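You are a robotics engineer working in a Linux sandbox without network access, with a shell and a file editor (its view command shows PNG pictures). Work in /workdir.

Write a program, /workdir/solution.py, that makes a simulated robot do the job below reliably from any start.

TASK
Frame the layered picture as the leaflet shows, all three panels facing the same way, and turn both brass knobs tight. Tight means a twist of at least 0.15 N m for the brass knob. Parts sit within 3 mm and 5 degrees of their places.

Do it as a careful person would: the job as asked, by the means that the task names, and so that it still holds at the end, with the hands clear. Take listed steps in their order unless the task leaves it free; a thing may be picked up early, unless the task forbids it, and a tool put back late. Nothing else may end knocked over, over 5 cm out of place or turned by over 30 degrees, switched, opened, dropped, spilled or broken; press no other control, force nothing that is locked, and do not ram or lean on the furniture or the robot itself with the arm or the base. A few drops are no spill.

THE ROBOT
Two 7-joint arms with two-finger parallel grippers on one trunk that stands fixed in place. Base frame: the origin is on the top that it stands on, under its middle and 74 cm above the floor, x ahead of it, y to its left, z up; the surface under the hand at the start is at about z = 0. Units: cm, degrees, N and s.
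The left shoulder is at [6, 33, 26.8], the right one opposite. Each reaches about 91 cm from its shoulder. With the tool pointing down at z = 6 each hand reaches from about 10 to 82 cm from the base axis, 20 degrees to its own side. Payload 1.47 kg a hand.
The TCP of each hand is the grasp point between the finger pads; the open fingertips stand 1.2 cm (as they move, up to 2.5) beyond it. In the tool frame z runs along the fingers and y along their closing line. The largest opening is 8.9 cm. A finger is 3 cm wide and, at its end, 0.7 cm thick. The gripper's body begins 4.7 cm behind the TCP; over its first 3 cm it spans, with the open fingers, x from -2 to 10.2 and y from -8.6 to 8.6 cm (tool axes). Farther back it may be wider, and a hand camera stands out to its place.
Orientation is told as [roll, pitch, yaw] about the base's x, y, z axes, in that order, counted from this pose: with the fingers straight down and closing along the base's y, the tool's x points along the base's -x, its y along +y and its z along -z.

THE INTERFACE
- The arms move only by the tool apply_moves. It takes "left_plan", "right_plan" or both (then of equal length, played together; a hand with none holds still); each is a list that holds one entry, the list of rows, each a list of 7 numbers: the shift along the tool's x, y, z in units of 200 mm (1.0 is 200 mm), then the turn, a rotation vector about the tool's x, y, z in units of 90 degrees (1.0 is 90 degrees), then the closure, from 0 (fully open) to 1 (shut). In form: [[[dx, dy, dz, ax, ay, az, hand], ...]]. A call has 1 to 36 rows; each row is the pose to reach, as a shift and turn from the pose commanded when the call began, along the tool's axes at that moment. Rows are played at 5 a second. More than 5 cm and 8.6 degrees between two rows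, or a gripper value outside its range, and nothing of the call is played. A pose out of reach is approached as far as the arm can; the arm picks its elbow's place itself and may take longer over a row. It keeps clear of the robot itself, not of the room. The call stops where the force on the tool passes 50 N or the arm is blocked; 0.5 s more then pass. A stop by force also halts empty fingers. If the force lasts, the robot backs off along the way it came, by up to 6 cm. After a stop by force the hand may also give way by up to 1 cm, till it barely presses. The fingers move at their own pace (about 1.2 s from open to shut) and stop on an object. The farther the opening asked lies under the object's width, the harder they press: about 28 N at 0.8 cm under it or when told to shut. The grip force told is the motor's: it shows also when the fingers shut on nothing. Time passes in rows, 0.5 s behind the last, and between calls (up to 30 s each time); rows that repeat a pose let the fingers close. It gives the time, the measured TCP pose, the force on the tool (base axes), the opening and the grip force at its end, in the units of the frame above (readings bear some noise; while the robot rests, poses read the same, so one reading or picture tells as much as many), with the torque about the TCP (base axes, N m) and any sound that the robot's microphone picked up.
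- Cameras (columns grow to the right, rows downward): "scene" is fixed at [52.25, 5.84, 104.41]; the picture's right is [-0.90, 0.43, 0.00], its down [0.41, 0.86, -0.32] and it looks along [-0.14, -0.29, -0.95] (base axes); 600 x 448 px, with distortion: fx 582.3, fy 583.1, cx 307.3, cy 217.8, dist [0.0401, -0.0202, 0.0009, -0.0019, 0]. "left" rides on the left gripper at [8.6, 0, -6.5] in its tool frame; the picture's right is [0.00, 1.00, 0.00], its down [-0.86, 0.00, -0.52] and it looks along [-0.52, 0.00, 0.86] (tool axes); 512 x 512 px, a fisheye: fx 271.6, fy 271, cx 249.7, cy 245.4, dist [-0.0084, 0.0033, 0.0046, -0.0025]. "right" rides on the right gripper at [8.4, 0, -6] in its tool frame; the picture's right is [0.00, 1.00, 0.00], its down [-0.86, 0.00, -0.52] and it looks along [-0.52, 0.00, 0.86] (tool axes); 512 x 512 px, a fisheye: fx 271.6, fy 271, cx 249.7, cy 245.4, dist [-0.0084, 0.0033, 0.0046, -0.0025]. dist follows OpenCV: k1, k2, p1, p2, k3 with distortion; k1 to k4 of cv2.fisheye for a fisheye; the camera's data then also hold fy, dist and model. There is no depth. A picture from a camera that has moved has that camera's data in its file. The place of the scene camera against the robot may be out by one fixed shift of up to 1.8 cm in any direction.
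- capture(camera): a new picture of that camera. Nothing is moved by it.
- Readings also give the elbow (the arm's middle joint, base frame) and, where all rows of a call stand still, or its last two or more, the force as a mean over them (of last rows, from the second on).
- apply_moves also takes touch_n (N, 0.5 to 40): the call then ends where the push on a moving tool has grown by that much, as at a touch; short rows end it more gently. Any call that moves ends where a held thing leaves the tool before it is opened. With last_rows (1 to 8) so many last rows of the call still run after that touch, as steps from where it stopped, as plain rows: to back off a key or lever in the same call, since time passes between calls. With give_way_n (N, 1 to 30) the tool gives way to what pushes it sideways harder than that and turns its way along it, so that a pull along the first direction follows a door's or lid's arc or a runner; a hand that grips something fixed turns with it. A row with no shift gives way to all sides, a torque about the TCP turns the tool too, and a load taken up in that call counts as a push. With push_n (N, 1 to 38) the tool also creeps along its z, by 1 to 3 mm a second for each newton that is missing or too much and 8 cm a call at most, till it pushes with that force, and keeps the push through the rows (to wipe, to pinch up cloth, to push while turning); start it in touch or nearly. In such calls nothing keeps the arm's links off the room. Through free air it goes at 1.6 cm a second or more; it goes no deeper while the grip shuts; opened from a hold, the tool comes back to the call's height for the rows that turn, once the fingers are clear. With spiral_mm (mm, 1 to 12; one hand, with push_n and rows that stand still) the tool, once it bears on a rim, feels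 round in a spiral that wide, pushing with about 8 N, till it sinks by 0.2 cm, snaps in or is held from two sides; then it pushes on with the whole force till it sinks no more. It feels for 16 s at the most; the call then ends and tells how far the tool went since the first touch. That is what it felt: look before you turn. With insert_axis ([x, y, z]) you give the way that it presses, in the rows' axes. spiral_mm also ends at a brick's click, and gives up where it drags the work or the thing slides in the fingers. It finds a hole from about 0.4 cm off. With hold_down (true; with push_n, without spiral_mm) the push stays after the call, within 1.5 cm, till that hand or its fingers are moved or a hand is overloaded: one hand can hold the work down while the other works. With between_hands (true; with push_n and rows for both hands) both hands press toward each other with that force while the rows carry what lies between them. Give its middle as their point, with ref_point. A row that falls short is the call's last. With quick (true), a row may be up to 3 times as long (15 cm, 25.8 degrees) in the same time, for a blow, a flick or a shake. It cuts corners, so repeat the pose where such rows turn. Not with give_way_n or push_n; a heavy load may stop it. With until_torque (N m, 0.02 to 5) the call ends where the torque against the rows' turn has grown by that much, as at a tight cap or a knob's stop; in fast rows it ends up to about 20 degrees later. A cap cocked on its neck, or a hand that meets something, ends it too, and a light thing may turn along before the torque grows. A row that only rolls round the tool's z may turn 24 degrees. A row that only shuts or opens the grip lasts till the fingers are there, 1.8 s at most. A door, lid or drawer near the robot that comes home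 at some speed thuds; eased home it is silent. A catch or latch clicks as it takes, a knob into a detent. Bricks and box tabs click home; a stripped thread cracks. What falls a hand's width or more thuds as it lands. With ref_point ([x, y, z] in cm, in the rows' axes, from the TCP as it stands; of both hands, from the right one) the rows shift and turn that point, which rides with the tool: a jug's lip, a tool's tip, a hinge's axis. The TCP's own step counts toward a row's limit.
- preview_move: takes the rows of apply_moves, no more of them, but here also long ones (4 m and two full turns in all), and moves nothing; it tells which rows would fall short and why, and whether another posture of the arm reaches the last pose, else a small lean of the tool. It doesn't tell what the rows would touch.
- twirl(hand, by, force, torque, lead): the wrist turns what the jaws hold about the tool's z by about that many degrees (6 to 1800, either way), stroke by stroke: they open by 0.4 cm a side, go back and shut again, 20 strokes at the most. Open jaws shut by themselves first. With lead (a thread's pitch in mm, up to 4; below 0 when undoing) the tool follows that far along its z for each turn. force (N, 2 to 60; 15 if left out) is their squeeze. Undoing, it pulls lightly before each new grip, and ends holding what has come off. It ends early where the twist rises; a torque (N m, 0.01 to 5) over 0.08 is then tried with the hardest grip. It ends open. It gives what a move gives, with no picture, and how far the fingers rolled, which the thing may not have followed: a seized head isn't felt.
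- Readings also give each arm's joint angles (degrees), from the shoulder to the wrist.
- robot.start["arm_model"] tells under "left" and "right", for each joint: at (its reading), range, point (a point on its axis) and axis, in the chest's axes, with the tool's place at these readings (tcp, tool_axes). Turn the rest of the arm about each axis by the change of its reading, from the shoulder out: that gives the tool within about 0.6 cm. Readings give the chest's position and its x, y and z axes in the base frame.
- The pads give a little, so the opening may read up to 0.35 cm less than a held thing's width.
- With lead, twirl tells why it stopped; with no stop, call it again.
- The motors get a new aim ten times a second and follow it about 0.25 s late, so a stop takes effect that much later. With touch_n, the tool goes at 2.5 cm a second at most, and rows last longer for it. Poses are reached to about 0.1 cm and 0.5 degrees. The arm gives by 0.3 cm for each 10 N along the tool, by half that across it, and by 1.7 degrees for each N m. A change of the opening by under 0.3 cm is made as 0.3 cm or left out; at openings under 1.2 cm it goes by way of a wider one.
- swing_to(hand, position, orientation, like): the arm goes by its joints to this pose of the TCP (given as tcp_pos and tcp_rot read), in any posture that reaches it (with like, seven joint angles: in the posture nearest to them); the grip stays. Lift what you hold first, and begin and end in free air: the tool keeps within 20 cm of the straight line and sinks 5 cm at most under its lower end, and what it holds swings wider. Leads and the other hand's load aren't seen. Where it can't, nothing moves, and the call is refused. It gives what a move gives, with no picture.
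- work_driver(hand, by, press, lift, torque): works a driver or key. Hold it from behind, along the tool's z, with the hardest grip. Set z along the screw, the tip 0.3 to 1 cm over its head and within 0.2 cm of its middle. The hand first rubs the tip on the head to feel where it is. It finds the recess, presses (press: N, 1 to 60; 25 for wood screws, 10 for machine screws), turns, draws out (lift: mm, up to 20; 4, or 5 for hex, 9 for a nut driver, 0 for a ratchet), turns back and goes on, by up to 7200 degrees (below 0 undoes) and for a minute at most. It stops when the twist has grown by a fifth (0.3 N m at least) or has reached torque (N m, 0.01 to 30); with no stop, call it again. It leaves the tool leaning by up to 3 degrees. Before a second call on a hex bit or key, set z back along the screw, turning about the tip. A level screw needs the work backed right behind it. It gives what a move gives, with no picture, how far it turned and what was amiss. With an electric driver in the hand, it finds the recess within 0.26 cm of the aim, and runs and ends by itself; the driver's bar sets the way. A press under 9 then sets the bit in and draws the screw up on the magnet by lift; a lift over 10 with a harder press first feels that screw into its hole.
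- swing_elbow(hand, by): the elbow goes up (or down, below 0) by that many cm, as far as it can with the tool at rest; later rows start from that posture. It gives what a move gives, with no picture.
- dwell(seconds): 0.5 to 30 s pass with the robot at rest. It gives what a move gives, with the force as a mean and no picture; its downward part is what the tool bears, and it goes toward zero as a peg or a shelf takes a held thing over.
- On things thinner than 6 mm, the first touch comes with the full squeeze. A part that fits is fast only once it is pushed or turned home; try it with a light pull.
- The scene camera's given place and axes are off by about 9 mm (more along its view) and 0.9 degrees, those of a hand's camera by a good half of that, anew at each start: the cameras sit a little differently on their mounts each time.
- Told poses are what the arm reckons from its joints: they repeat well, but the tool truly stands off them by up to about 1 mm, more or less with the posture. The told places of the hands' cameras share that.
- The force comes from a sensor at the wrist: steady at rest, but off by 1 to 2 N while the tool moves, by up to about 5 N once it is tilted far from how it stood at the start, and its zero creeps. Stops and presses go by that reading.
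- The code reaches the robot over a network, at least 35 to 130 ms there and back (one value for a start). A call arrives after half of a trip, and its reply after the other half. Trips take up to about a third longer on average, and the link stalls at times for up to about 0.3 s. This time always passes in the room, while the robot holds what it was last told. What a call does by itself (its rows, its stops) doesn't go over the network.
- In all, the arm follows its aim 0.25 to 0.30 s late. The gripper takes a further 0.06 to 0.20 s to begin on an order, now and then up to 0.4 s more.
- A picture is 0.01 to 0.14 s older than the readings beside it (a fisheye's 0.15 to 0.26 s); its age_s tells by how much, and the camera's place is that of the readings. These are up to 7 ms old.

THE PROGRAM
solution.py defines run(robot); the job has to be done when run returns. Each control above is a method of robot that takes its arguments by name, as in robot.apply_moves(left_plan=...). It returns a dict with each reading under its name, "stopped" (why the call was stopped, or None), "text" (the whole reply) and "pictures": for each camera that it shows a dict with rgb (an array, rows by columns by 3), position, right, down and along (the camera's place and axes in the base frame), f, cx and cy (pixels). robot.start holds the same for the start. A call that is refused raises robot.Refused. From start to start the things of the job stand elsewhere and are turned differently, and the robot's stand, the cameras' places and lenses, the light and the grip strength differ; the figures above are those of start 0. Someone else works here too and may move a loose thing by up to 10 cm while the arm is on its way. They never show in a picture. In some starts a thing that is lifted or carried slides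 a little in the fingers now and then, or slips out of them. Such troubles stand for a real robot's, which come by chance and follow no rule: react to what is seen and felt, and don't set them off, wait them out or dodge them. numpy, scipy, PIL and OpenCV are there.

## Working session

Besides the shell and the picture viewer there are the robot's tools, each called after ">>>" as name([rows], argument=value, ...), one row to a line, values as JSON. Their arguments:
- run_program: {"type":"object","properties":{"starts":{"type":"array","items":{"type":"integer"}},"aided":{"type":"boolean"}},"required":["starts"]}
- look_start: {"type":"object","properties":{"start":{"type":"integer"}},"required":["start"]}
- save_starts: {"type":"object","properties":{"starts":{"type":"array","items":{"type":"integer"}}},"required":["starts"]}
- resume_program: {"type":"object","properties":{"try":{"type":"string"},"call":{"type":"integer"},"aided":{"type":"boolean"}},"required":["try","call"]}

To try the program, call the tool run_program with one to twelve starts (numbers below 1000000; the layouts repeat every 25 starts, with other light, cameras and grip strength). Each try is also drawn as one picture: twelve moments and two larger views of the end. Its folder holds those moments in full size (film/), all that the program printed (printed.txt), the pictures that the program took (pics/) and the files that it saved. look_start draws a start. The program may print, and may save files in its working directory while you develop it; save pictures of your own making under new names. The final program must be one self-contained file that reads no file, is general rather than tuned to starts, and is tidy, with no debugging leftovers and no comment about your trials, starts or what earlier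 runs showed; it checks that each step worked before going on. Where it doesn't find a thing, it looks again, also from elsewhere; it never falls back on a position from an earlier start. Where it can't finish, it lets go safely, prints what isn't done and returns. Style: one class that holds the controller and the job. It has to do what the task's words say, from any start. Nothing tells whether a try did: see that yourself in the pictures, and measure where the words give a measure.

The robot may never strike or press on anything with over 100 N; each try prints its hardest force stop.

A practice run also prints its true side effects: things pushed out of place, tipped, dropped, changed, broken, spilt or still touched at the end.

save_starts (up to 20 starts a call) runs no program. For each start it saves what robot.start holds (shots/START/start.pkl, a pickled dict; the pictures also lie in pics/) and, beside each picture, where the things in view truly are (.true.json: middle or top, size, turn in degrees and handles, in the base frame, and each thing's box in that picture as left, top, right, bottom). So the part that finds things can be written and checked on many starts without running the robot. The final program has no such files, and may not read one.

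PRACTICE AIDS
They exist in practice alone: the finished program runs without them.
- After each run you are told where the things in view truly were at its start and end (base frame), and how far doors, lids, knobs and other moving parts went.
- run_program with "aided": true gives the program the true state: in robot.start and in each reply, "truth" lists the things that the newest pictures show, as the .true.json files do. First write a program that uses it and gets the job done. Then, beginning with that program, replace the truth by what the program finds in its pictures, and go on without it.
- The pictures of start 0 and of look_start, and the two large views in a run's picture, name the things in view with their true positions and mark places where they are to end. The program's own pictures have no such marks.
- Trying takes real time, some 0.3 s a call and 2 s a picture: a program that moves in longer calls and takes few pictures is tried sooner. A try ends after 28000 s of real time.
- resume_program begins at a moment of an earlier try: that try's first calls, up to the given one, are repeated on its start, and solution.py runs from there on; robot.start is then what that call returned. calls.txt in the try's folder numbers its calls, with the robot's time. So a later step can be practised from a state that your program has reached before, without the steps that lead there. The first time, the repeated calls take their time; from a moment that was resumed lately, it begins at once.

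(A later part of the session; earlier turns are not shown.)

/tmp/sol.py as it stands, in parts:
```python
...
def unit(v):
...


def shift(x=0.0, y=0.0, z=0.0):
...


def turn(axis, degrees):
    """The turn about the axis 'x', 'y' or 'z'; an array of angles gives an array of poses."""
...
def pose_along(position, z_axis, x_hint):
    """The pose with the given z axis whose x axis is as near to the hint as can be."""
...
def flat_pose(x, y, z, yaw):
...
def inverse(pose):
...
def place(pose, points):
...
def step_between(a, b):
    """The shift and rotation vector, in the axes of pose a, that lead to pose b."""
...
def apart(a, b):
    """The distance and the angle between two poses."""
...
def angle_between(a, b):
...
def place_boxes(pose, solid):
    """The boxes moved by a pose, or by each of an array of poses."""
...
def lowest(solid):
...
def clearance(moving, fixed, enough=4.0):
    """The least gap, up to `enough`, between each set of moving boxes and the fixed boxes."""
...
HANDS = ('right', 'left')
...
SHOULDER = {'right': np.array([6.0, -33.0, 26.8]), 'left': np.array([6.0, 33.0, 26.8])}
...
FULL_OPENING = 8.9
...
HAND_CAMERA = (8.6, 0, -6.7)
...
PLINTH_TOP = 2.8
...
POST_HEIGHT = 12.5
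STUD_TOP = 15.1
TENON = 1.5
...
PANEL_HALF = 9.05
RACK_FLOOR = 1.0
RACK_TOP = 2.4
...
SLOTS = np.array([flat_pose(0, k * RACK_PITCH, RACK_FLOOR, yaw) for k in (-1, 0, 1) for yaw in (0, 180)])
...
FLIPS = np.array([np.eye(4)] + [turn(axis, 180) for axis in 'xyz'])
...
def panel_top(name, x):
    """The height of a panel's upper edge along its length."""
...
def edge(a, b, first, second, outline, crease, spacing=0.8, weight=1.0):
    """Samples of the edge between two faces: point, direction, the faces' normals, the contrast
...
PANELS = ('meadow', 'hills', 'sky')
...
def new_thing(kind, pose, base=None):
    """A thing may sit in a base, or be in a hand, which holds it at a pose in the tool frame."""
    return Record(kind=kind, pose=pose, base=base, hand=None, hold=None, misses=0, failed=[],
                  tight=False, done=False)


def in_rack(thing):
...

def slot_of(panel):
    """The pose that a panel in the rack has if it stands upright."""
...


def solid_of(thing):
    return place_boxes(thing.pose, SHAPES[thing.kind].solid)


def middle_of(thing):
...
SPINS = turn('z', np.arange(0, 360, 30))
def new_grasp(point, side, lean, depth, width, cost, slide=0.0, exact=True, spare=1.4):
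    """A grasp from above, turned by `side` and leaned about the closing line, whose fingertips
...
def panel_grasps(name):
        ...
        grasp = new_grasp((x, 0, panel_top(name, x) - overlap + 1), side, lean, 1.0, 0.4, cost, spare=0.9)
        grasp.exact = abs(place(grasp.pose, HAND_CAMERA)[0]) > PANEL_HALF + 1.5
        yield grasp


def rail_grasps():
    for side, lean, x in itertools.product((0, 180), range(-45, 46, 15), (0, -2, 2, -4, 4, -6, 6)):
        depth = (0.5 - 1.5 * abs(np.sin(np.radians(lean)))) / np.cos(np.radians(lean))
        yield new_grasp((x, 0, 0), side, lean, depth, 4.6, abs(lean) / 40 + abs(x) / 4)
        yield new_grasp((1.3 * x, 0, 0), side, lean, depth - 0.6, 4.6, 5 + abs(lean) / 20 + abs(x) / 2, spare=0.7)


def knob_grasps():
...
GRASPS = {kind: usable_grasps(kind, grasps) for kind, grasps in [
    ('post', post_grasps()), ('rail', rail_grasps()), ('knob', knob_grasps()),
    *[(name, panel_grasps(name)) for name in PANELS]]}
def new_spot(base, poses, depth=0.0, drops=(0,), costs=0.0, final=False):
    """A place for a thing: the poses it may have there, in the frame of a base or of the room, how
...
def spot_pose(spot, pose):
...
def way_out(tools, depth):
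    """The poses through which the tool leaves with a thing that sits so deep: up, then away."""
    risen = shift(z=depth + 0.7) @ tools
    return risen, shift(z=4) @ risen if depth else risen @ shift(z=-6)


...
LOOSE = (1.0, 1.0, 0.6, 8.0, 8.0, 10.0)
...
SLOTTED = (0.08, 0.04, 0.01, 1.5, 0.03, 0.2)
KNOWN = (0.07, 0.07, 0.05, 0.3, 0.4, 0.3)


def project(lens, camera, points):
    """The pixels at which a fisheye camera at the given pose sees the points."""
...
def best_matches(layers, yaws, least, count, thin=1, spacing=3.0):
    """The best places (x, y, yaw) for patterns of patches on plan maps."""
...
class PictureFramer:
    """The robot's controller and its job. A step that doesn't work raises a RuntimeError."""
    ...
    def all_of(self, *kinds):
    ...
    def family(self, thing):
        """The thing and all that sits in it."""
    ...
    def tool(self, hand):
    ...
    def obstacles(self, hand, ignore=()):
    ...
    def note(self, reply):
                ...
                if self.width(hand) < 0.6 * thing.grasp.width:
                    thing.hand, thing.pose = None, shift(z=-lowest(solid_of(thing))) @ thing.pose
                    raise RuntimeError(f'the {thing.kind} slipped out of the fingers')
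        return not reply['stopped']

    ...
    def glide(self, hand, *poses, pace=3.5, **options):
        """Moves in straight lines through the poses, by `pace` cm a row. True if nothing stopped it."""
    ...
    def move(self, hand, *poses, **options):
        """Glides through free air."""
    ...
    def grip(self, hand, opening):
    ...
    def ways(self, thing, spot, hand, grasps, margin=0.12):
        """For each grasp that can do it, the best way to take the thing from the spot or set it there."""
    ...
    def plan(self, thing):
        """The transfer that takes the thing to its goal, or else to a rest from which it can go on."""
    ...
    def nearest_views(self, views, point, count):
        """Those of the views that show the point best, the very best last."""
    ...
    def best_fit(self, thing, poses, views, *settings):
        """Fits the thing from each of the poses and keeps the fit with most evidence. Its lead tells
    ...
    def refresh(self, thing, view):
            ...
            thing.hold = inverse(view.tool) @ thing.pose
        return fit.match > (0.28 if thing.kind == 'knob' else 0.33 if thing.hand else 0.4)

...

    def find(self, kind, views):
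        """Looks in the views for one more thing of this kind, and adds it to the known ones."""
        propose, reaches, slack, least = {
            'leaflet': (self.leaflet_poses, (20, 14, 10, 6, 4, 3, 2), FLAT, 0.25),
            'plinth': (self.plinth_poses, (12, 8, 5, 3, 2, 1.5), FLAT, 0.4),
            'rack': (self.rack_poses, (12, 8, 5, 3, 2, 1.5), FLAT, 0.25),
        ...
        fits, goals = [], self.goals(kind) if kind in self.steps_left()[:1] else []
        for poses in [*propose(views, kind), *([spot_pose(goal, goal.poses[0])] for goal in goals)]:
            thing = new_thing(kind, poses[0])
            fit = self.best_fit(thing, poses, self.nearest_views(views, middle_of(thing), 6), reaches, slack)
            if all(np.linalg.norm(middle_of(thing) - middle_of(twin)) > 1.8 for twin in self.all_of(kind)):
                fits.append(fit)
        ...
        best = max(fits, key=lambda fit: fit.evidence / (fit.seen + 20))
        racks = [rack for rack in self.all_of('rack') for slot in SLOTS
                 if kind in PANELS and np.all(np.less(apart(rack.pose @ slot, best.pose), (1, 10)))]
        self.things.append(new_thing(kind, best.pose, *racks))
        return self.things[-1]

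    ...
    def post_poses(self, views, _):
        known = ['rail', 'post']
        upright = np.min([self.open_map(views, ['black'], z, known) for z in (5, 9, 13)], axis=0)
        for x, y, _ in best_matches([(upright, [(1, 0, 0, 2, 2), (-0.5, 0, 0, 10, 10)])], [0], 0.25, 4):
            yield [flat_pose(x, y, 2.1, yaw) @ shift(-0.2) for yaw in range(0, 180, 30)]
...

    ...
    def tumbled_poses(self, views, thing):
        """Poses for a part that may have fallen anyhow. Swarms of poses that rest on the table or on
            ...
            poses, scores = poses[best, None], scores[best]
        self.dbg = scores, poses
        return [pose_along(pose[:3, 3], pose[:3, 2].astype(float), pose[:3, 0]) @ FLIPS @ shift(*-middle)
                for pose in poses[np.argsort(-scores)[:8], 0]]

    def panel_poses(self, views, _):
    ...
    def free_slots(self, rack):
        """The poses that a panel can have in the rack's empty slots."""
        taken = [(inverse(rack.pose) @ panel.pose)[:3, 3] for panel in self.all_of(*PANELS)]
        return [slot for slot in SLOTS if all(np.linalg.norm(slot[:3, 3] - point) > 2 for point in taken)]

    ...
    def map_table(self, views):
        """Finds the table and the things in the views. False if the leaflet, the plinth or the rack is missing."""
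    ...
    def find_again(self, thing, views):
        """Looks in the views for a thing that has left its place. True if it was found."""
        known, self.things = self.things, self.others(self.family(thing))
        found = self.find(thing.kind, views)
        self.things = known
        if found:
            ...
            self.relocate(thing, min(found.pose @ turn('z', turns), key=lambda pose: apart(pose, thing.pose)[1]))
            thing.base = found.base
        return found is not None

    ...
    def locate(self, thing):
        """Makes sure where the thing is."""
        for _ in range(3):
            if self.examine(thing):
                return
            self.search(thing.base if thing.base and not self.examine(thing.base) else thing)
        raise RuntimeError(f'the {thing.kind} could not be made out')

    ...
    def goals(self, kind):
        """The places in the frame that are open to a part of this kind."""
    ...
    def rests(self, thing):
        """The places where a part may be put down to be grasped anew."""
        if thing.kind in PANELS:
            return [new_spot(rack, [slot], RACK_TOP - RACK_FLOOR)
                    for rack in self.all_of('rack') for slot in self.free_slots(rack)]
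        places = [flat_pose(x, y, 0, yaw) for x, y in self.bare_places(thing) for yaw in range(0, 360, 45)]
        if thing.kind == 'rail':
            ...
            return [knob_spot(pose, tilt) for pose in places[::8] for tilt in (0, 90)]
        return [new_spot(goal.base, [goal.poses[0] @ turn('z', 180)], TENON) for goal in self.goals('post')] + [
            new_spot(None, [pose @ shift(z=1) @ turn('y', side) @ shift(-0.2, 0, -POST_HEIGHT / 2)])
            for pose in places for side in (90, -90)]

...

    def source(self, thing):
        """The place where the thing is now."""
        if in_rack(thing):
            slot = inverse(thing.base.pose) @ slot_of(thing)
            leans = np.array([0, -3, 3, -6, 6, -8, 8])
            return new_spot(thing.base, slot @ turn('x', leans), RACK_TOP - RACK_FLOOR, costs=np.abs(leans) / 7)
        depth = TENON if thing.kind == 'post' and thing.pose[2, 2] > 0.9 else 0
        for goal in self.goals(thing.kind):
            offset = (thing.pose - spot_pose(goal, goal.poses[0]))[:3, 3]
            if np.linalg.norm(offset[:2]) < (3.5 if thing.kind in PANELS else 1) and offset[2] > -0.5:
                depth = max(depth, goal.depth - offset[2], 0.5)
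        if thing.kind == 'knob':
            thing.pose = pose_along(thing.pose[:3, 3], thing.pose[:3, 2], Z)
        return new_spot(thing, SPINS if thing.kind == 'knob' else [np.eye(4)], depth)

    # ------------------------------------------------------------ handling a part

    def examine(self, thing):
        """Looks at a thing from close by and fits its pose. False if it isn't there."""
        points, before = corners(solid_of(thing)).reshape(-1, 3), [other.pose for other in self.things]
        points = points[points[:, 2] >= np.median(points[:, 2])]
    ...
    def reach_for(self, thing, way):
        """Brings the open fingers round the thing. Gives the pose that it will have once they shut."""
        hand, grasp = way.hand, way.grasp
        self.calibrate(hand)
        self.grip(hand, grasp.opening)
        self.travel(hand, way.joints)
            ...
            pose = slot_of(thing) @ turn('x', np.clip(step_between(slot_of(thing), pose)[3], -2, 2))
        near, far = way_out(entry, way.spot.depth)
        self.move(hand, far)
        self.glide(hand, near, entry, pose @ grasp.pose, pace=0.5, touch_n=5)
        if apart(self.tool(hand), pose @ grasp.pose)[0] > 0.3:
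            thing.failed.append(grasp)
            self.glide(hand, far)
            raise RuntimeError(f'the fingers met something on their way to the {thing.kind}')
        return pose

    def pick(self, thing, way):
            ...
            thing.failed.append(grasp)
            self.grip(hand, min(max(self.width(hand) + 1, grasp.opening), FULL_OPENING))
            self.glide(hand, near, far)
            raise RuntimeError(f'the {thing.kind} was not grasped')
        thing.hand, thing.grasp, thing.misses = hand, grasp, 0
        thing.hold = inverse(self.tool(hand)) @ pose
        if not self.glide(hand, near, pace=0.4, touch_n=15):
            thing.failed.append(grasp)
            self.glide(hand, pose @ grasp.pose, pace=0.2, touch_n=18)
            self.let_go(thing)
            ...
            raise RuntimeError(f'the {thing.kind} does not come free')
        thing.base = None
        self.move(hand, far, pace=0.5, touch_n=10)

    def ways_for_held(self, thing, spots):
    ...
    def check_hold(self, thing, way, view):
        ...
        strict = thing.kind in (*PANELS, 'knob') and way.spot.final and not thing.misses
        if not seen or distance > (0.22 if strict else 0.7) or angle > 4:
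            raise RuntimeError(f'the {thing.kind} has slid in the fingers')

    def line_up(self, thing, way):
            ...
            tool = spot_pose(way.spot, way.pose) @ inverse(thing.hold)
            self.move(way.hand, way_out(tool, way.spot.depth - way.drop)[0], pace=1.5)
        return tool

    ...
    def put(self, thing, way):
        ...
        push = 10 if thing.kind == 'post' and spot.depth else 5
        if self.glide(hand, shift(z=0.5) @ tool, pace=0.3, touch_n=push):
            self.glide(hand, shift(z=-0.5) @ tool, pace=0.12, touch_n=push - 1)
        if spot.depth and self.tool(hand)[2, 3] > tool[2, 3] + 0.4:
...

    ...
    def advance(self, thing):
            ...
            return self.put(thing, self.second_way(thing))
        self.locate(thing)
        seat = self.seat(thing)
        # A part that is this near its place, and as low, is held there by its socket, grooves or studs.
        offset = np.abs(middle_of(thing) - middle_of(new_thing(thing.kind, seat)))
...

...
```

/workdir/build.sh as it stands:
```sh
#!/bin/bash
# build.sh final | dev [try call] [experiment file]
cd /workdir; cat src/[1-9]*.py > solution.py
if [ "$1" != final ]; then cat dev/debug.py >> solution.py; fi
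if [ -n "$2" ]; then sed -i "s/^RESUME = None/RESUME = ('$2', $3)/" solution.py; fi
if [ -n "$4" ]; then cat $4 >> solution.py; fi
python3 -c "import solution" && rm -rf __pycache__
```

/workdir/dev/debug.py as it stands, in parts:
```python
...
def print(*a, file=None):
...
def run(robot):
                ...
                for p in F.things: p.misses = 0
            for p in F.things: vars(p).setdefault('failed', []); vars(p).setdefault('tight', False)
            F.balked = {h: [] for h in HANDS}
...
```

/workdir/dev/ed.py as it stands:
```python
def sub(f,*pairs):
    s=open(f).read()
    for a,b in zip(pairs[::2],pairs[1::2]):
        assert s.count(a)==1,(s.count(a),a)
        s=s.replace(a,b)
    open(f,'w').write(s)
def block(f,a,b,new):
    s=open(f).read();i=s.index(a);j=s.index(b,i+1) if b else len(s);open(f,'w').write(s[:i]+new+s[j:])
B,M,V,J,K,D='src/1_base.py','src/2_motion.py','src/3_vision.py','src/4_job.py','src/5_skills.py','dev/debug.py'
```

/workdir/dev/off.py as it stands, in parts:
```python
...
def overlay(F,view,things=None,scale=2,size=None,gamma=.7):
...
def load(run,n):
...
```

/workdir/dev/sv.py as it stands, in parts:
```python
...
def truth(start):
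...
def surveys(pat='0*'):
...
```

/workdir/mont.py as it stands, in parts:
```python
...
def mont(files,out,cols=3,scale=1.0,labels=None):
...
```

View /workdir/v/a.png

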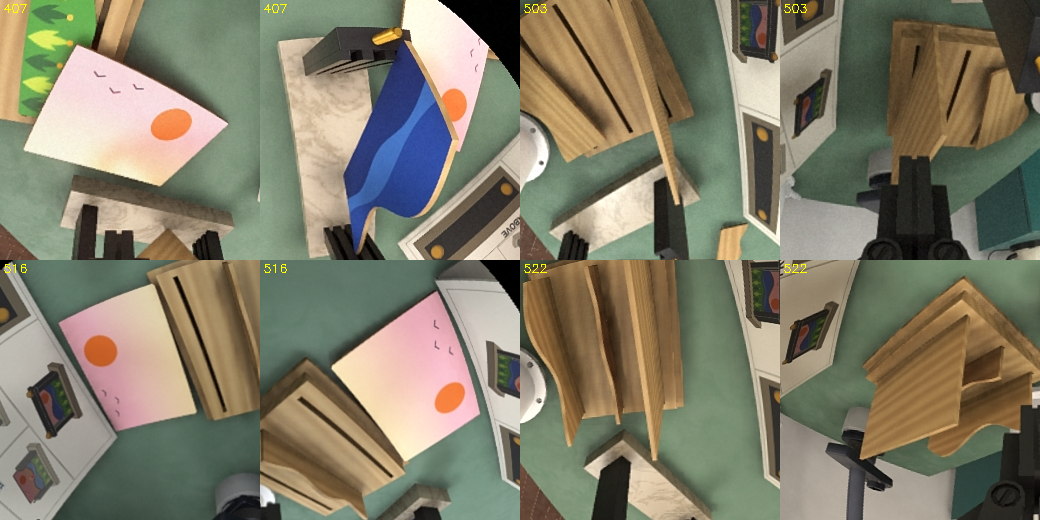

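```bash
cd /workdir && cp -r src /tmp/src_034 && cat > /tmp/e.py <<'E'
exec(open('/workdir/dev/ed.py').read())
sub(B,
"""misses=0, failed=[],
                  tight=False, done=False)""","""misses=0, failed=[],
                  fallen=False, tight=False, done=False)""",
"""        grasp.exact = abs(place(grasp.pose, HAND_CAMERA)[0]) > PANEL_HALF + 1.5
        yield grasp
""","""        grasp.exact = abs(place(grasp.pose, HAND_CAMERA)[0]) > PANEL_HALF + 1.5
        yield grasp
    # A low panel that lies flat is taken across its height, where its edges run parallel.
    x = 2.5 if name == 'hills' else 0
    width = panel_top(name, x + np.array([0, 1.5])).max()
    for face, side, lean, depth in itertools.product((90, -90), (0, 180), (0, -15, 15), (-0.05, 0.05, 0.15, 0.5, 1)):
        if width < FULL_OPENING:
            grasp = new_grasp((0, 0, 0), side, lean, depth, width, 6 + abs(lean) / 5 - 3 * depth, exact=False)
            grasp.pose = shift(x, 0, width / 2) @ turn('x', face) @ grasp.pose
            yield grasp
""",
"""    return risen, shift(z=4) @ risen if depth else risen @ shift(z=-6)
""","""    upward = (tools[..., 2:3, 2:3] < -0.2) & (depth > 0)
    return risen, np.where(upward, shift(z=4) @ risen, risen @ shift(z=-6))
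""")
sub(M,"""                    thing.hand, thing.pose = None, shift(z=-lowest(solid_of(thing))) @ thing.pose
""","""                    thing.hand, thing.base, thing.fallen = None, None, True
                    thing.pose = shift(z=-lowest(solid_of(thing))) @ thing.pose
""")
sub(V,"""    def find(self, kind, views):
        \"\"\"Looks in the views for one more thing of this kind, and adds it to the known ones.\"\"\"
""","""    def find(self, kind, views, guesses=()):
        \"\"\"Looks in the views for one more thing of this kind, where it usually is and at the guessed
        poses, and adds it to the known ones.\"\"\"
""",
"""        for poses in [*propose(views, kind), *([spot_pose(goal, goal.poses[0])] for goal in goals)]:
            thing = new_thing(kind, poses[0])
            fit = self.best_fit(thing, poses, self.nearest_views(views, middle_of(thing), 6), reaches, slack)
""","""        usual = [*propose(views, kind), *([spot_pose(goal, goal.poses[0])] for goal in goals)]
        for poses, *settings in [(poses, reaches, slack) for poses in usual] + [(poses, WIDE, LOOSE) for poses in guesses]:
            thing = new_thing(kind, poses[0])
            fit = self.best_fit(thing, poses, self.nearest_views(views, middle_of(thing), 6), *settings)
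""",
"""        racks = [rack for rack in self.all_of('rack') for slot in SLOTS
                 if kind in PANELS and np.all(np.less(apart(rack.pose @ slot, best.pose), (1, 10)))]
""","""        racks = [rack for rack in self.all_of('rack') for slot in rack.pose @ SLOTS
                 if kind in PANELS and np.all(np.abs(step_between(slot, best.pose)) < (0.7, 0.7, 0.35, 10, 2, 3))]
""",
"""        self.dbg = scores, poses
        return [pose_along(pose[:3, 3], pose[:3, 2].astype(float), pose[:3, 0]) @ FLIPS @ shift(*-middle)
                for pose in poses[np.argsort(-scores)[:8], 0]]
""","""        for pose in poses[np.argsort(-scores)[:8], 0].astype(float):
            flipped = pose_along(pose[:3, 3], pose[:3, 2], pose[:3, 0]) @ FLIPS @ shift(*-middle)
            yield flipped[flipped[:, 2, 2] > -0.7]

    def perched_poses(self, panel):
        \"\"\"Poses for a panel that has come down on its lower edge: on the rack, or with one end in a slot.\"\"\"
        for rack in self.all_of('rack'):
            yield [shift(z=RACK_TOP) @ panel.pose @ shift(0, y) for y in np.arange(-1.5, 1.6, 0.5)]
            for slot, side in itertools.product(self.free_slots(rack), (1, -1)):
                end = rack.pose @ slot @ shift(side * PANEL_HALF, 0, RACK_TOP - RACK_FLOOR)
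                yield [end @ turn('x', lean) @ turn('y', -side * (4.5 + 0.33 * out)) @ shift(side * (out - PANEL_HALF))
                       for out in (0.5, 2, 4) for lean in (-4, 4)]
""")
s=open(V).read().replace("(12, 8, 5, 3, 2, 1.5)","WIDE");open(V,'w').write(s)
sub(B,"""KNOWN = (0.07, 0.07, 0.05, 0.3, 0.4, 0.3)
""","""KNOWN = (0.07, 0.07, 0.05, 0.3, 0.4, 0.3)
# How far edges are looked for in the rounds of a fit from a rough pose, in pixels.
WIDE = (12, 8, 5, 3, 2, 1.5)
""")
sub(J,"""        found = self.find(thing.kind, views)
""","""        guesses = list(self.tumbled_poses(views, thing)) if thing.kind in ('post', 'rail', *PANELS) else []
        guesses += self.perched_poses(thing) if thing.kind in PANELS else []
        found = self.find(thing.kind, views, guesses)
""",
"""            thing.base = found.base
""","""            thing.base, thing.fallen, thing.failed = found.base, False, []
""",
"""            if self.examine(thing):
                return
""","""            if not thing.fallen and self.examine(thing):
                return
""",
"""            return [new_spot(rack, [slot], RACK_TOP - RACK_FLOOR)
                    for rack in self.all_of('rack') for slot in self.free_slots(rack)]
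""","""            # Laid across the posts, a panel has room for a finger under its upper edge.
            across = [flat_pose(0, 0, PLINTH_TOP + POST_HEIGHT + 0.2, yaw) @ turn('x', face)
                      @ shift(*-middle_of(new_thing(thing.kind, np.eye(4)))) for yaw in (0, 180) for face in (90, -90)]
            return [new_spot(rack, [slot], RACK_TOP - RACK_FLOOR) for rack in self.all_of('rack')
                    for slot in self.free_slots(rack)] + [new_spot(self.plinth, [pose], costs=20) for pose in across]
""",
"""        return [new_spot(goal.base, [goal.poses[0] @ turn('z', 180)], TENON) for goal in self.goals('post')] + [
""","""        sockets = [] if thing.misses else self.goals('post')
        return [new_spot(socket.base, [socket.poses[0] @ turn('z', 180)], TENON) for socket in sockets] + [
""",
"""        depth = TENON if thing.kind == 'post' and thing.pose[2, 2] > 0.9 else 0
""","""        if thing.kind in PANELS and thing.base is self.plinth:
            return new_spot(thing, [np.eye(4)], STUD_TOP - POST_HEIGHT)
        depth = TENON if thing.kind in ('post', *PANELS) and thing.pose[2, 2] > 0.9 else 0
""",
"""        return new_spot(thing, SPINS if thing.kind == 'knob' else [np.eye(4)], depth)
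""","""            return new_spot(thing, SPINS, depth)
        if depth or thing.kind in PANELS:
            return new_spot(thing, [np.eye(4)], depth)
        # At the end of the arm's reach the fingers come aslant, and roll the part a little as they shut.
        return new_spot(thing, turn('x' if thing.kind == 'rail' else 'z', [0, -8, 8]), costs=np.array([0, 5, 5]))
""")
sub(V,"0.28 if thing.kind == 'knob' else 0.33 if thing.hand else 0.4)","0.28 if thing.kind == 'knob' else 0.4 if thing.kind == 'plinth' else 0.33)")
sub(K,"""        near, far = way_out(entry, way.spot.depth)
        self.move(hand, far)
""","""        near, far = way_out(entry, way.spot.depth)
        if thing.kind in PANELS and abs(entry[2, 1]) > 0.3:
            near = entry @ shift(z=-4)
        self.move(hand, far)
""",
"""            thing.failed.append(grasp)
            self.glide(hand, far)
""","""            self.glide(hand, near, far)
""",
"""        hand, grasp = way.hand, way.grasp
        pose = self.reach_for(thing, way)
""","""        \"\"\"Takes the thing up. The grasp counts as a failed one till the thing has come free.\"\"\"
        hand, grasp = way.hand, way.grasp
        thing.failed.append(grasp)
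        pose = self.reach_for(thing, way)
""",
"""            thing.failed.append(grasp)
            self.grip(hand, min(""","""            self.grip(hand, min(""",
"""        thing.hand, thing.grasp, thing.misses = hand, grasp, 0
        thing.hold = inverse(self.tool(hand)) @ pose
""","""        thing.hand, thing.grasp, thing.hold = hand, grasp, inverse(self.tool(hand)) @ pose
""",
"""            thing.failed.append(grasp)
            self.glide(hand, pose @""","""            self.glide(hand, pose @""",
"""        thing.base = None
        self.move(hand, far, pace=0.5, touch_n=10)
""","""        thing.base, thing.failed = None, []
        self.move(hand, far, pace=0.5, touch_n=10)
""",
"""        if not seen or distance > (0.22 if strict else 0.7) or angle > 4:
""","""        if way.spot.base and not seen or distance > (0.22 if strict else 0.7) or angle > 4:
""",
"""            self.move(way.hand, way_out(tool, way.spot.depth - way.drop)[0], pace=1.5)
""","""            if not way.spot.base:
                break
            self.move(way.hand, way_out(tool, way.spot.depth - way.drop)[0], pace=1.5)
""",
"""        if self.glide(hand, shift(z=0.5) @ tool, pace=0.3, touch_n=push):
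""","""        if self.glide(hand, shift(z=0.5 if spot.base else 0.7) @ tool, pace=0.3, touch_n=push):
""",
"""        self.locate(thing)
        seat = self.seat(thing)
""","""        thing.misses = 0
        self.locate(thing)
        seat = self.seat(thing)
""")
E
python3 /tmp/e.py && ./build.sh final && cat > dev/tt.py <<'E'
exec(open('/workdir/dev/off.py').read())
ims=[];labs=[]
for f in sorted(glob.glob(f'/workdir/runs/{sys.argv[1]}*/st/d_*.pkl'))[int(sys.argv[3])::int(sys.argv[4])]:
    st,t,V,T=pickle.load(open(f,'rb'));F=PictureFramer(Dummy);F.__dict__.update(st);V=V[:int(sys.argv[2])]
    u=[u for u in T if t.kind in u['name']][0];t0=time.time()
    ok=F.find_again(t,V);t1=time.time();m=F.fit(t,V,(1.5,),(1e-4,)*6).match
    try: p=F.plan(t);ps=f'cost{p.cost:.1f} w{p.pick.grasp.width:.1f} final={p.put.spot.final} base={p.put.spot.base and p.put.spot.base.kind}'
    except RuntimeError as e: ps='noplan'
    print(f.split('start')[1][:3],t.kind,ok,in_rack(t),middle_of(t)-u['centre'],round(angle_between(t.pose[:3,2],Z)),u['tilt'],u['foot_top_z'],f'm{m:.2f}',ps,round(t1-t0),round(time.time()-t1),flush=True)
    ims.append(overlay(F,V[1],[t],1.2,(300,240)));labs.append(f.split('start')[1][:3]+t.kind)
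mont(ims,f'/workdir/v/a{sys.argv[3]}.png',5,1,labs)
E
export OMP_NUM_THREADS=1 OPENBLAS_NUM_THREADS=1; python3 dev/tt.py 034 4 0 2 > /tmp/o0 2>&1 & python3 dev/tt.py 034 4 1 2 > /tmp/o1 2>&1; wait; cat /tmp/o0 /tmp/o1 | sort
```

```text
407 hills False False [ -0.27   0.   -11.69] 0 27 [8.1, 24.1] m0.07 cost3.9 w0.4 final=True base=plinth 14 1
407 meadow True False [ 0.35  0.04 -0.27] 90 90 [2.4, 2.8] m0.45 noplan 14 0
407 sky False False [-2.75  6.32  4.38] 1 90 [0.0, 3.9] m0.06 cost1.1 w0.4 final=True base=plinth 18 5
503 hills True False [ 0.08 -0.2  -0.07] 111 111 [-0.3, 4.6] m0.48 noplan 16 0
503 meadow True False [-0.04 -0.02  0.2 ] 106 102 [0.0, 1.5] m0.50 noplan 15 0
503 sky True False [-0.08  0.16 -0.05] 0 0 [2.4, 14.8] m0.40 cost1.4 w0.4 final=True base=plinth 17 3
516 hills True False [ 0.06 -0.12  0.08] 0 0 [2.8, 11.6] m0.60 cost2.0 w0.4 final=True base=plinth 15 1
516 meadow True True [ 0.06  0.01 -0.26] 0 0 [1.0, 6.4] m0.76 cost8.7 w0.4 final=True base=plinth 15 8
516 sky False False [-3.98 -7.53  5.62] 0 93 [0.0, 1.2] m0.11 cost1.4 w0.4 final=True base=plinth 17 3
517 hills True False [ 0.04 -0.22  0.33] 71 74 [2.3, 5.6] m0.33 cost4.2 w0.4 final=True base=plinth 16 2
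517 meadow True False [ 0.04  0.01 -0.05] 8 7 [1.0, 7.8] m0.56 noplan 15 0
521 meadow True False [ 0.08  0.1  -0.26] 5 5 [1.0, 7.8] m0.56 noplan 12 1
522 hills True True [ 0.05 -0.06  0.03] 1 0 [1.0, 9.8] m0.73 cost6.2 w0.4 final=True base=plinth 14 24
522 meadow True True [ 0.02  0.01 -0.2 ] 0 0 [1.0, 6.4] m0.71 cost8.4 w0.4 final=True base=plinth 13 6
522 sky True True [-0.02 -0.01 -0.04] 4 5 [1.0, 13.3] m0.71 cost1.3 w0.4 final=True base=plinth 16 7
524 hills True False [-0.01 -0.05 -0.  ] 86 86 [2.4, 3.5] m0.47 noplan 15 0
524 meadow True False [-0.23 -0.15  0.04] 91 90 [2.4, 2.8] m0.38 noplan 15 0
```

```bash
cd /workdir && cat > t9.py <<'E'
exec(open('/workdir/dev/off.py').read())
for k in ('407/meadow','503/hills','503/meadow','524/hills','524/meadow','517/hills','517/meadow','521/meadow'):
    c='/tmp/c_'+k.replace('/','')+'.pkl'
    if not os.path.exists(c):
        st,t,V,T=pickle.load(open('/workdir/runs/034_start'+k.replace('/','/st/d_')+'.pkl','rb'));F=PictureFramer(Dummy);F.__dict__.update(st)
        F.find_again(t,V);pickle.dump(({a:b for a,b in vars(F).items() if a!='robot'},t),open(c,'wb'))
    st,t=pickle.load(open(c,'rb'));F=PictureFramer(Dummy);F.__dict__.update(st)
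    G=[g for g in GRASPS[t.kind] if g.width>1];S=F.source(t)
    print(k,len(G),S.depth,middle_of(t),[(h,len(F.ways(t,S,h,G)),len(F.ways(t,S,h,GRASPS[t.kind])),[len(F.ways(t,r,h,G)) for r in F.rests(t)[-4:]]) for h in HANDS])
    sol=np.array([place_boxes(t.pose@g.pose,g.solid) for g in G]);print('  ',np.sort(np.minimum(clearance(sol,F.obstacles('right',[t])),lowest(sol)))[::-1][:8])
E
python3 t9.py
```

```text
407/meadow 60 0 [ 61.45 -43.96   2.33] [('right', 0, 0, [30, 30, 30, 30]), ('left', 0, 0, [20, 20, 20, 20])]
   [-1.11 -1.11 -1.4  -1.4  -1.45 -1.45 -2.57 -2.57]
503/hills 60 0 [  8.48 -23.6    2.03] [('right', 0, 0, [30, 30, 30, 30]), ('left', 0, 0, [0, 10, 0, 0])]
   [1.16 1.16 1.06 1.06 1.03 1.03 0.97 0.97]
503/meadow 60 0 [ 50.56 -36.12   0.9 ] [('right', 0, 0, [30, 30, 30, 30]), ('left', 0, 0, [0, 0, 0, 0])]
   [-0.07 -0.07 -0.17 -0.17 -0.26 -0.26 -0.44 -0.44]
524/hills 60 0 [ 11.69 -18.05   2.9 ] [('right', 0, 0, [30, 30, 30, 30]), ('left', 0, 0, [0, 0, 0, 0])]
   [ 0.21  0.21  0.11  0.11  0.01  0.01 -0.14 -0.14]
524/meadow 60 0 [ 16.77 -19.95   2.64] [('right', 0, 0, [30, 30, 30, 30]), ('left', 0, 0, [0, 0, 0, 0])]
   [-1.16 -1.16 -1.18 -1.18 -1.82 -1.82 -1.82 -1.82]
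517/hills 60 0 [ 20.74 -31.32   4.33] [('right', 0, 88, [30, 30, 30, 30]), ('left', 0, 0, [0, 0, 0, 0])]
   [-0.03 -0.03 -0.04 -0.19 -0.67 -1.24 -1.24 -1.38]
517/meadow 60 1.5 [ 18.74 -23.39   4.35] [('right', 0, 0, [30, 30, 30, 30]), ('left', 0, 0, [0, 0, 0, 0])]
   [-2.43 -2.43 -2.44 -2.44 -2.45 -2.45 -2.5  -2.5 ]
521/meadow 60 1.5 [ 62.08 -41.1    4.14] [('right', 0, 2, [30, 30, 30, 30]), ('left', 0, 2, [20, 20, 20, 20])]
   [-3.34 -3.34 -3.34 -3.34 -3.34 -3.34 -3.35 -3.35]
```

```bash
cd /workdir && cat > /tmp/e.py <<'E'
exec(open('/workdir/dev/ed.py').read())
block(B,"def slot_of(panel):","def solid_of(",'''def on_edge(thing):
    return thing.kind in PANELS and thing.pose[2, 2] > 0.9


def upright(panel):
    """The pose that a panel on its lower edge has if it doesn't lean."""
    if in_rack(panel):
        return min(panel.base.pose @ SLOTS, key=lambda pose: sum(apart(pose, panel.pose)))
    return panel.pose @ turn('x', -np.degrees(np.arcsin(panel.pose[2, 1])))


''')
for f in (K,):
    s=open(f).read().replace('slot_of(','upright(');open(f,'w').write(s)
sub(V,"""        upright = np.min([""","""        standing = np.min([""","best_matches([(upright, ","best_matches([(standing, ",
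"""for panel in self.all_of(*PANELS)]
        return [slot for""","""for panel in self.family(rack)[1:]]
        return [slot for""")
sub(K,"""        if in_rack(thing):
            # The hand""","""        if on_edge(thing):
            # The hand""")
block(J,"    def source(self, thing):",None,'''    def source(self, thing):
        """The place where the thing is now. It may give a little to fingers that come aslant: a panel
        leans in its slot, and a part that lies rolls."""
        base = thing.base or thing
        depth = TENON if thing.kind in ('post', *PANELS) and thing.pose[2, 2] > 0.9 else 0
        for goal in self.goals(thing.kind):
            offset = (thing.pose - spot_pose(goal, goal.poses[0]))[:3, 3]
            if thing.kind in PANELS and np.linalg.norm(offset[:2]) < 5 and offset[2] > -0.5:
                depth = STUD_TOP - offset[2] if offset[2] > 3 else POST_HEIGHT
            elif np.linalg.norm(offset[:2]) < 1 and offset[2] > -0.5:
                depth = max(depth, goal.depth - offset[2], 0.5)
        if thing.kind == 'knob':
            thing.pose = pose_along(thing.pose[:3, 3], thing.pose[:3, 2], Z)
            return new_spot(thing, SPINS, depth)
        if on_edge(thing):
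            leans = np.array([0, -3, 3, -6, 6, -8, 8])
            return new_spot(base, inverse(base.pose) @ upright(thing) @ turn('x', leans), depth, costs=np.abs(leans) / 7)
        rolls = np.array([0] if depth or thing.kind in PANELS else [0, -8, 8])
        return new_spot(thing, turn('x' if thing.kind == 'rail' else 'z', rolls), depth, costs=0.6 * np.abs(rolls))
''')
E
python3 /tmp/e.py && ./build.sh final && cat > t9.py <<'E'
exec(open('/workdir/dev/off.py').read())
def show(F,t):
    t0=time.time()
    try: p=F.plan(t);ps=f'cost{p.cost:.1f} w{p.pick.grasp.width:.1f} final={p.put.spot.final} base={p.put.spot.base and p.put.spot.base.kind} {step_between(t.pose,spot_pose(p.pick.spot,p.pick.pose))}'
    except RuntimeError as e: ps='noplan'
    print(t.kind,ps,round(time.time()-t0))
for k in ('517/meadow','521/meadow'):
    c='/tmp/c_'+k.replace('/','')+'.pkl'
    st,t=pickle.load(open(c,'rb'));F=PictureFramer(Dummy);F.__dict__.update(st);show(F,t)
for n in (50,56,62,68):
    F,v=load('034_start517',n);t=min(F.all_of('post'),key=lambda t:t.pose[2,2]);F.fit(t,[load('034_start517',n-3)[1],v]);show(F,t)
    if n==50:
      for d in (2,2,2,2):
        t.pose=shift(*(d*unit((t.pose[:3,3]-SHOULDER['right'])*(1,1,0))))@t.pose;show(F,t)
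E
python3 t9.py
```

```text
meadow cost8.0 w0.4 final=True base=plinth [  0.     0.     0.   -12.13  -0.     0.  ] 9
meadow cost4.5 w0.4 final=True base=plinth [ 0.   -0.    0.   -8.21 -0.    0.  ] 1
post cost16.3 w4.6 final=False base=None [ 0.  0.  0. -0.  0.  8.] 6
post cost16.1 w4.6 final=False base=None [ 0.  0.  0. -0.  0.  8.] 6
post noplan 1
post noplan 1
post noplan 1
post cost16.3 w4.6 final=False base=None [ 0. -0.  0.  0.  0.  8.] 6
post cost16.2 w4.6 final=False base=None [ 0. -0.  0. -0.  0.  8.] 6
post cost15.9 w4.6 final=False base=None [ 0. -0. -0.  0. -0.  8.] 6
```

```bash
cd /workdir && cat > /tmp/e.py <<'E'
exec(open('/workdir/dev/ed.py').read())
sub(J,"[0, -8, 8])\n        return new_spot(thing, turn","[0, -7, 7, -13, 13])\n        return new_spot(thing, turn")
sub(K,"shift(z=0.5 if spot.base else 0.7)","shift(z=0.6)")
sub(D,"vars(p).setdefault('tight', False)","vars(p).setdefault('tight', False); vars(p).setdefault('fallen', False)")
E
python3 /tmp/e.py && ./build.sh dev; export OMP_NUM_THREADS=1 OPENBLAS_NUM_THREADS=1; python3 dev/svall.py '033*' > /tmp/o0 2>&1 & python3 dev/svall.py '027*' > /tmp/o1 2>&1; wait; cat /tmp/o0 /tmp/o1
```

```text
033 500 True [] [] 17 | 033 501 True [] [] 17 | 033 503 True [] [] 16 | 033 506 True [] [] 14 | 033 510 True [] [] 16 | 033 512 True [] [] 16 | 033 516 True [] [] 16 | 033 517 True [] [] 15 | 033 519 True [] [] 17 | 033 521 True [] [] 15 | 033 522 True [] [] 17 | 033 524 True [] [] 15 | 027 323 True ['knob:22.1'] [] 15 | 027 400 True [] [] 15 | 027 402 True [] [] 17 | 027 403 True [] [] 16 | 027 404 True [] [] 16 | 027 405 True [] [] 15 | 027 407 True [] [] 16 | 027 408 True [] [] 16 | 027 410 True [] [] 17 | 027 413 True [] [] 16 | 027 414 True [] [] 17 | 027 415 True [] [] 15 | 
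```

```bash
cd /workdir && grep survey runs/027_start323/log.txt | head -2; cat > t9.py <<'E'
exec(open('/workdir/dev/sv.py').read())
for run,start,F,V in surveys('027_start323'):
    F.map_table(V)
    print([u['centre'] for u in truth(start) if 'knob' in u['name']])
    ims=[]
    for t in F.all_of('knob'):
        W=F.nearest_views(V,middle_of(t),6);print(middle_of(t),F.fit(t,W,(1.5,),(1e-4,)*6))
        ims+=[overlay(F,v,[t],3,(240,200)) for v in W[-4:]]
    mont(ims,'/workdir/v/a.png',4,1,['']*8)
E
python3 t9.py | cut -c1-200
```

```text
survey leaflet[-0.4   0.06 -0.02] plinth[-0.01 -0.01 -0.  ] rack sky[ 0.02 -0.09 -0.  ] hills[-0.07  0.09 -0.02] meadow[ 0.03 -0.01 -0.25] board[ 0.1  0.  -0. ] rail[ 0.11 -0.04 -0.02] post[0.02 0.02 0.04] post[-0.04  0.06 -0.02] knob[ 0.07 -0.06  0.01] knob[ 0.06  0.09 -0.43]
[[32.5, -0.3, 2.0]]
[32.57 -0.36  2.01] namespace(seen=np.float64(29.84390006836022), match=np.float64(0.8350679545173779), evidence=np.float64(15.311387515497902), pose=array([[ 1.  , -0.  , -0.03, 32.57],
       [-0.  ,  1.  , -0.03, -0.36],
       [ 0.03,  0.03,  1.  ,  2.03],
       [ 0.  ,  0.  ,  0.  ,  1.  ]]))
[10.76  3.39  1.57] namespace(seen=np.float64(10.20973816869455), match=np.float64(0.5856221755814975), evidence=np.float64(2.991262895006763), pose=array([[-0.05,  0.06,  1.  , 10.79],
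       [ 0.55, -0.83,  0.08,  3.39],
       [ 0.83,  0.56,  0.01,  1.57],
       [ 0.  ,  0.  ,  0.  ,  1.  ]]))
```

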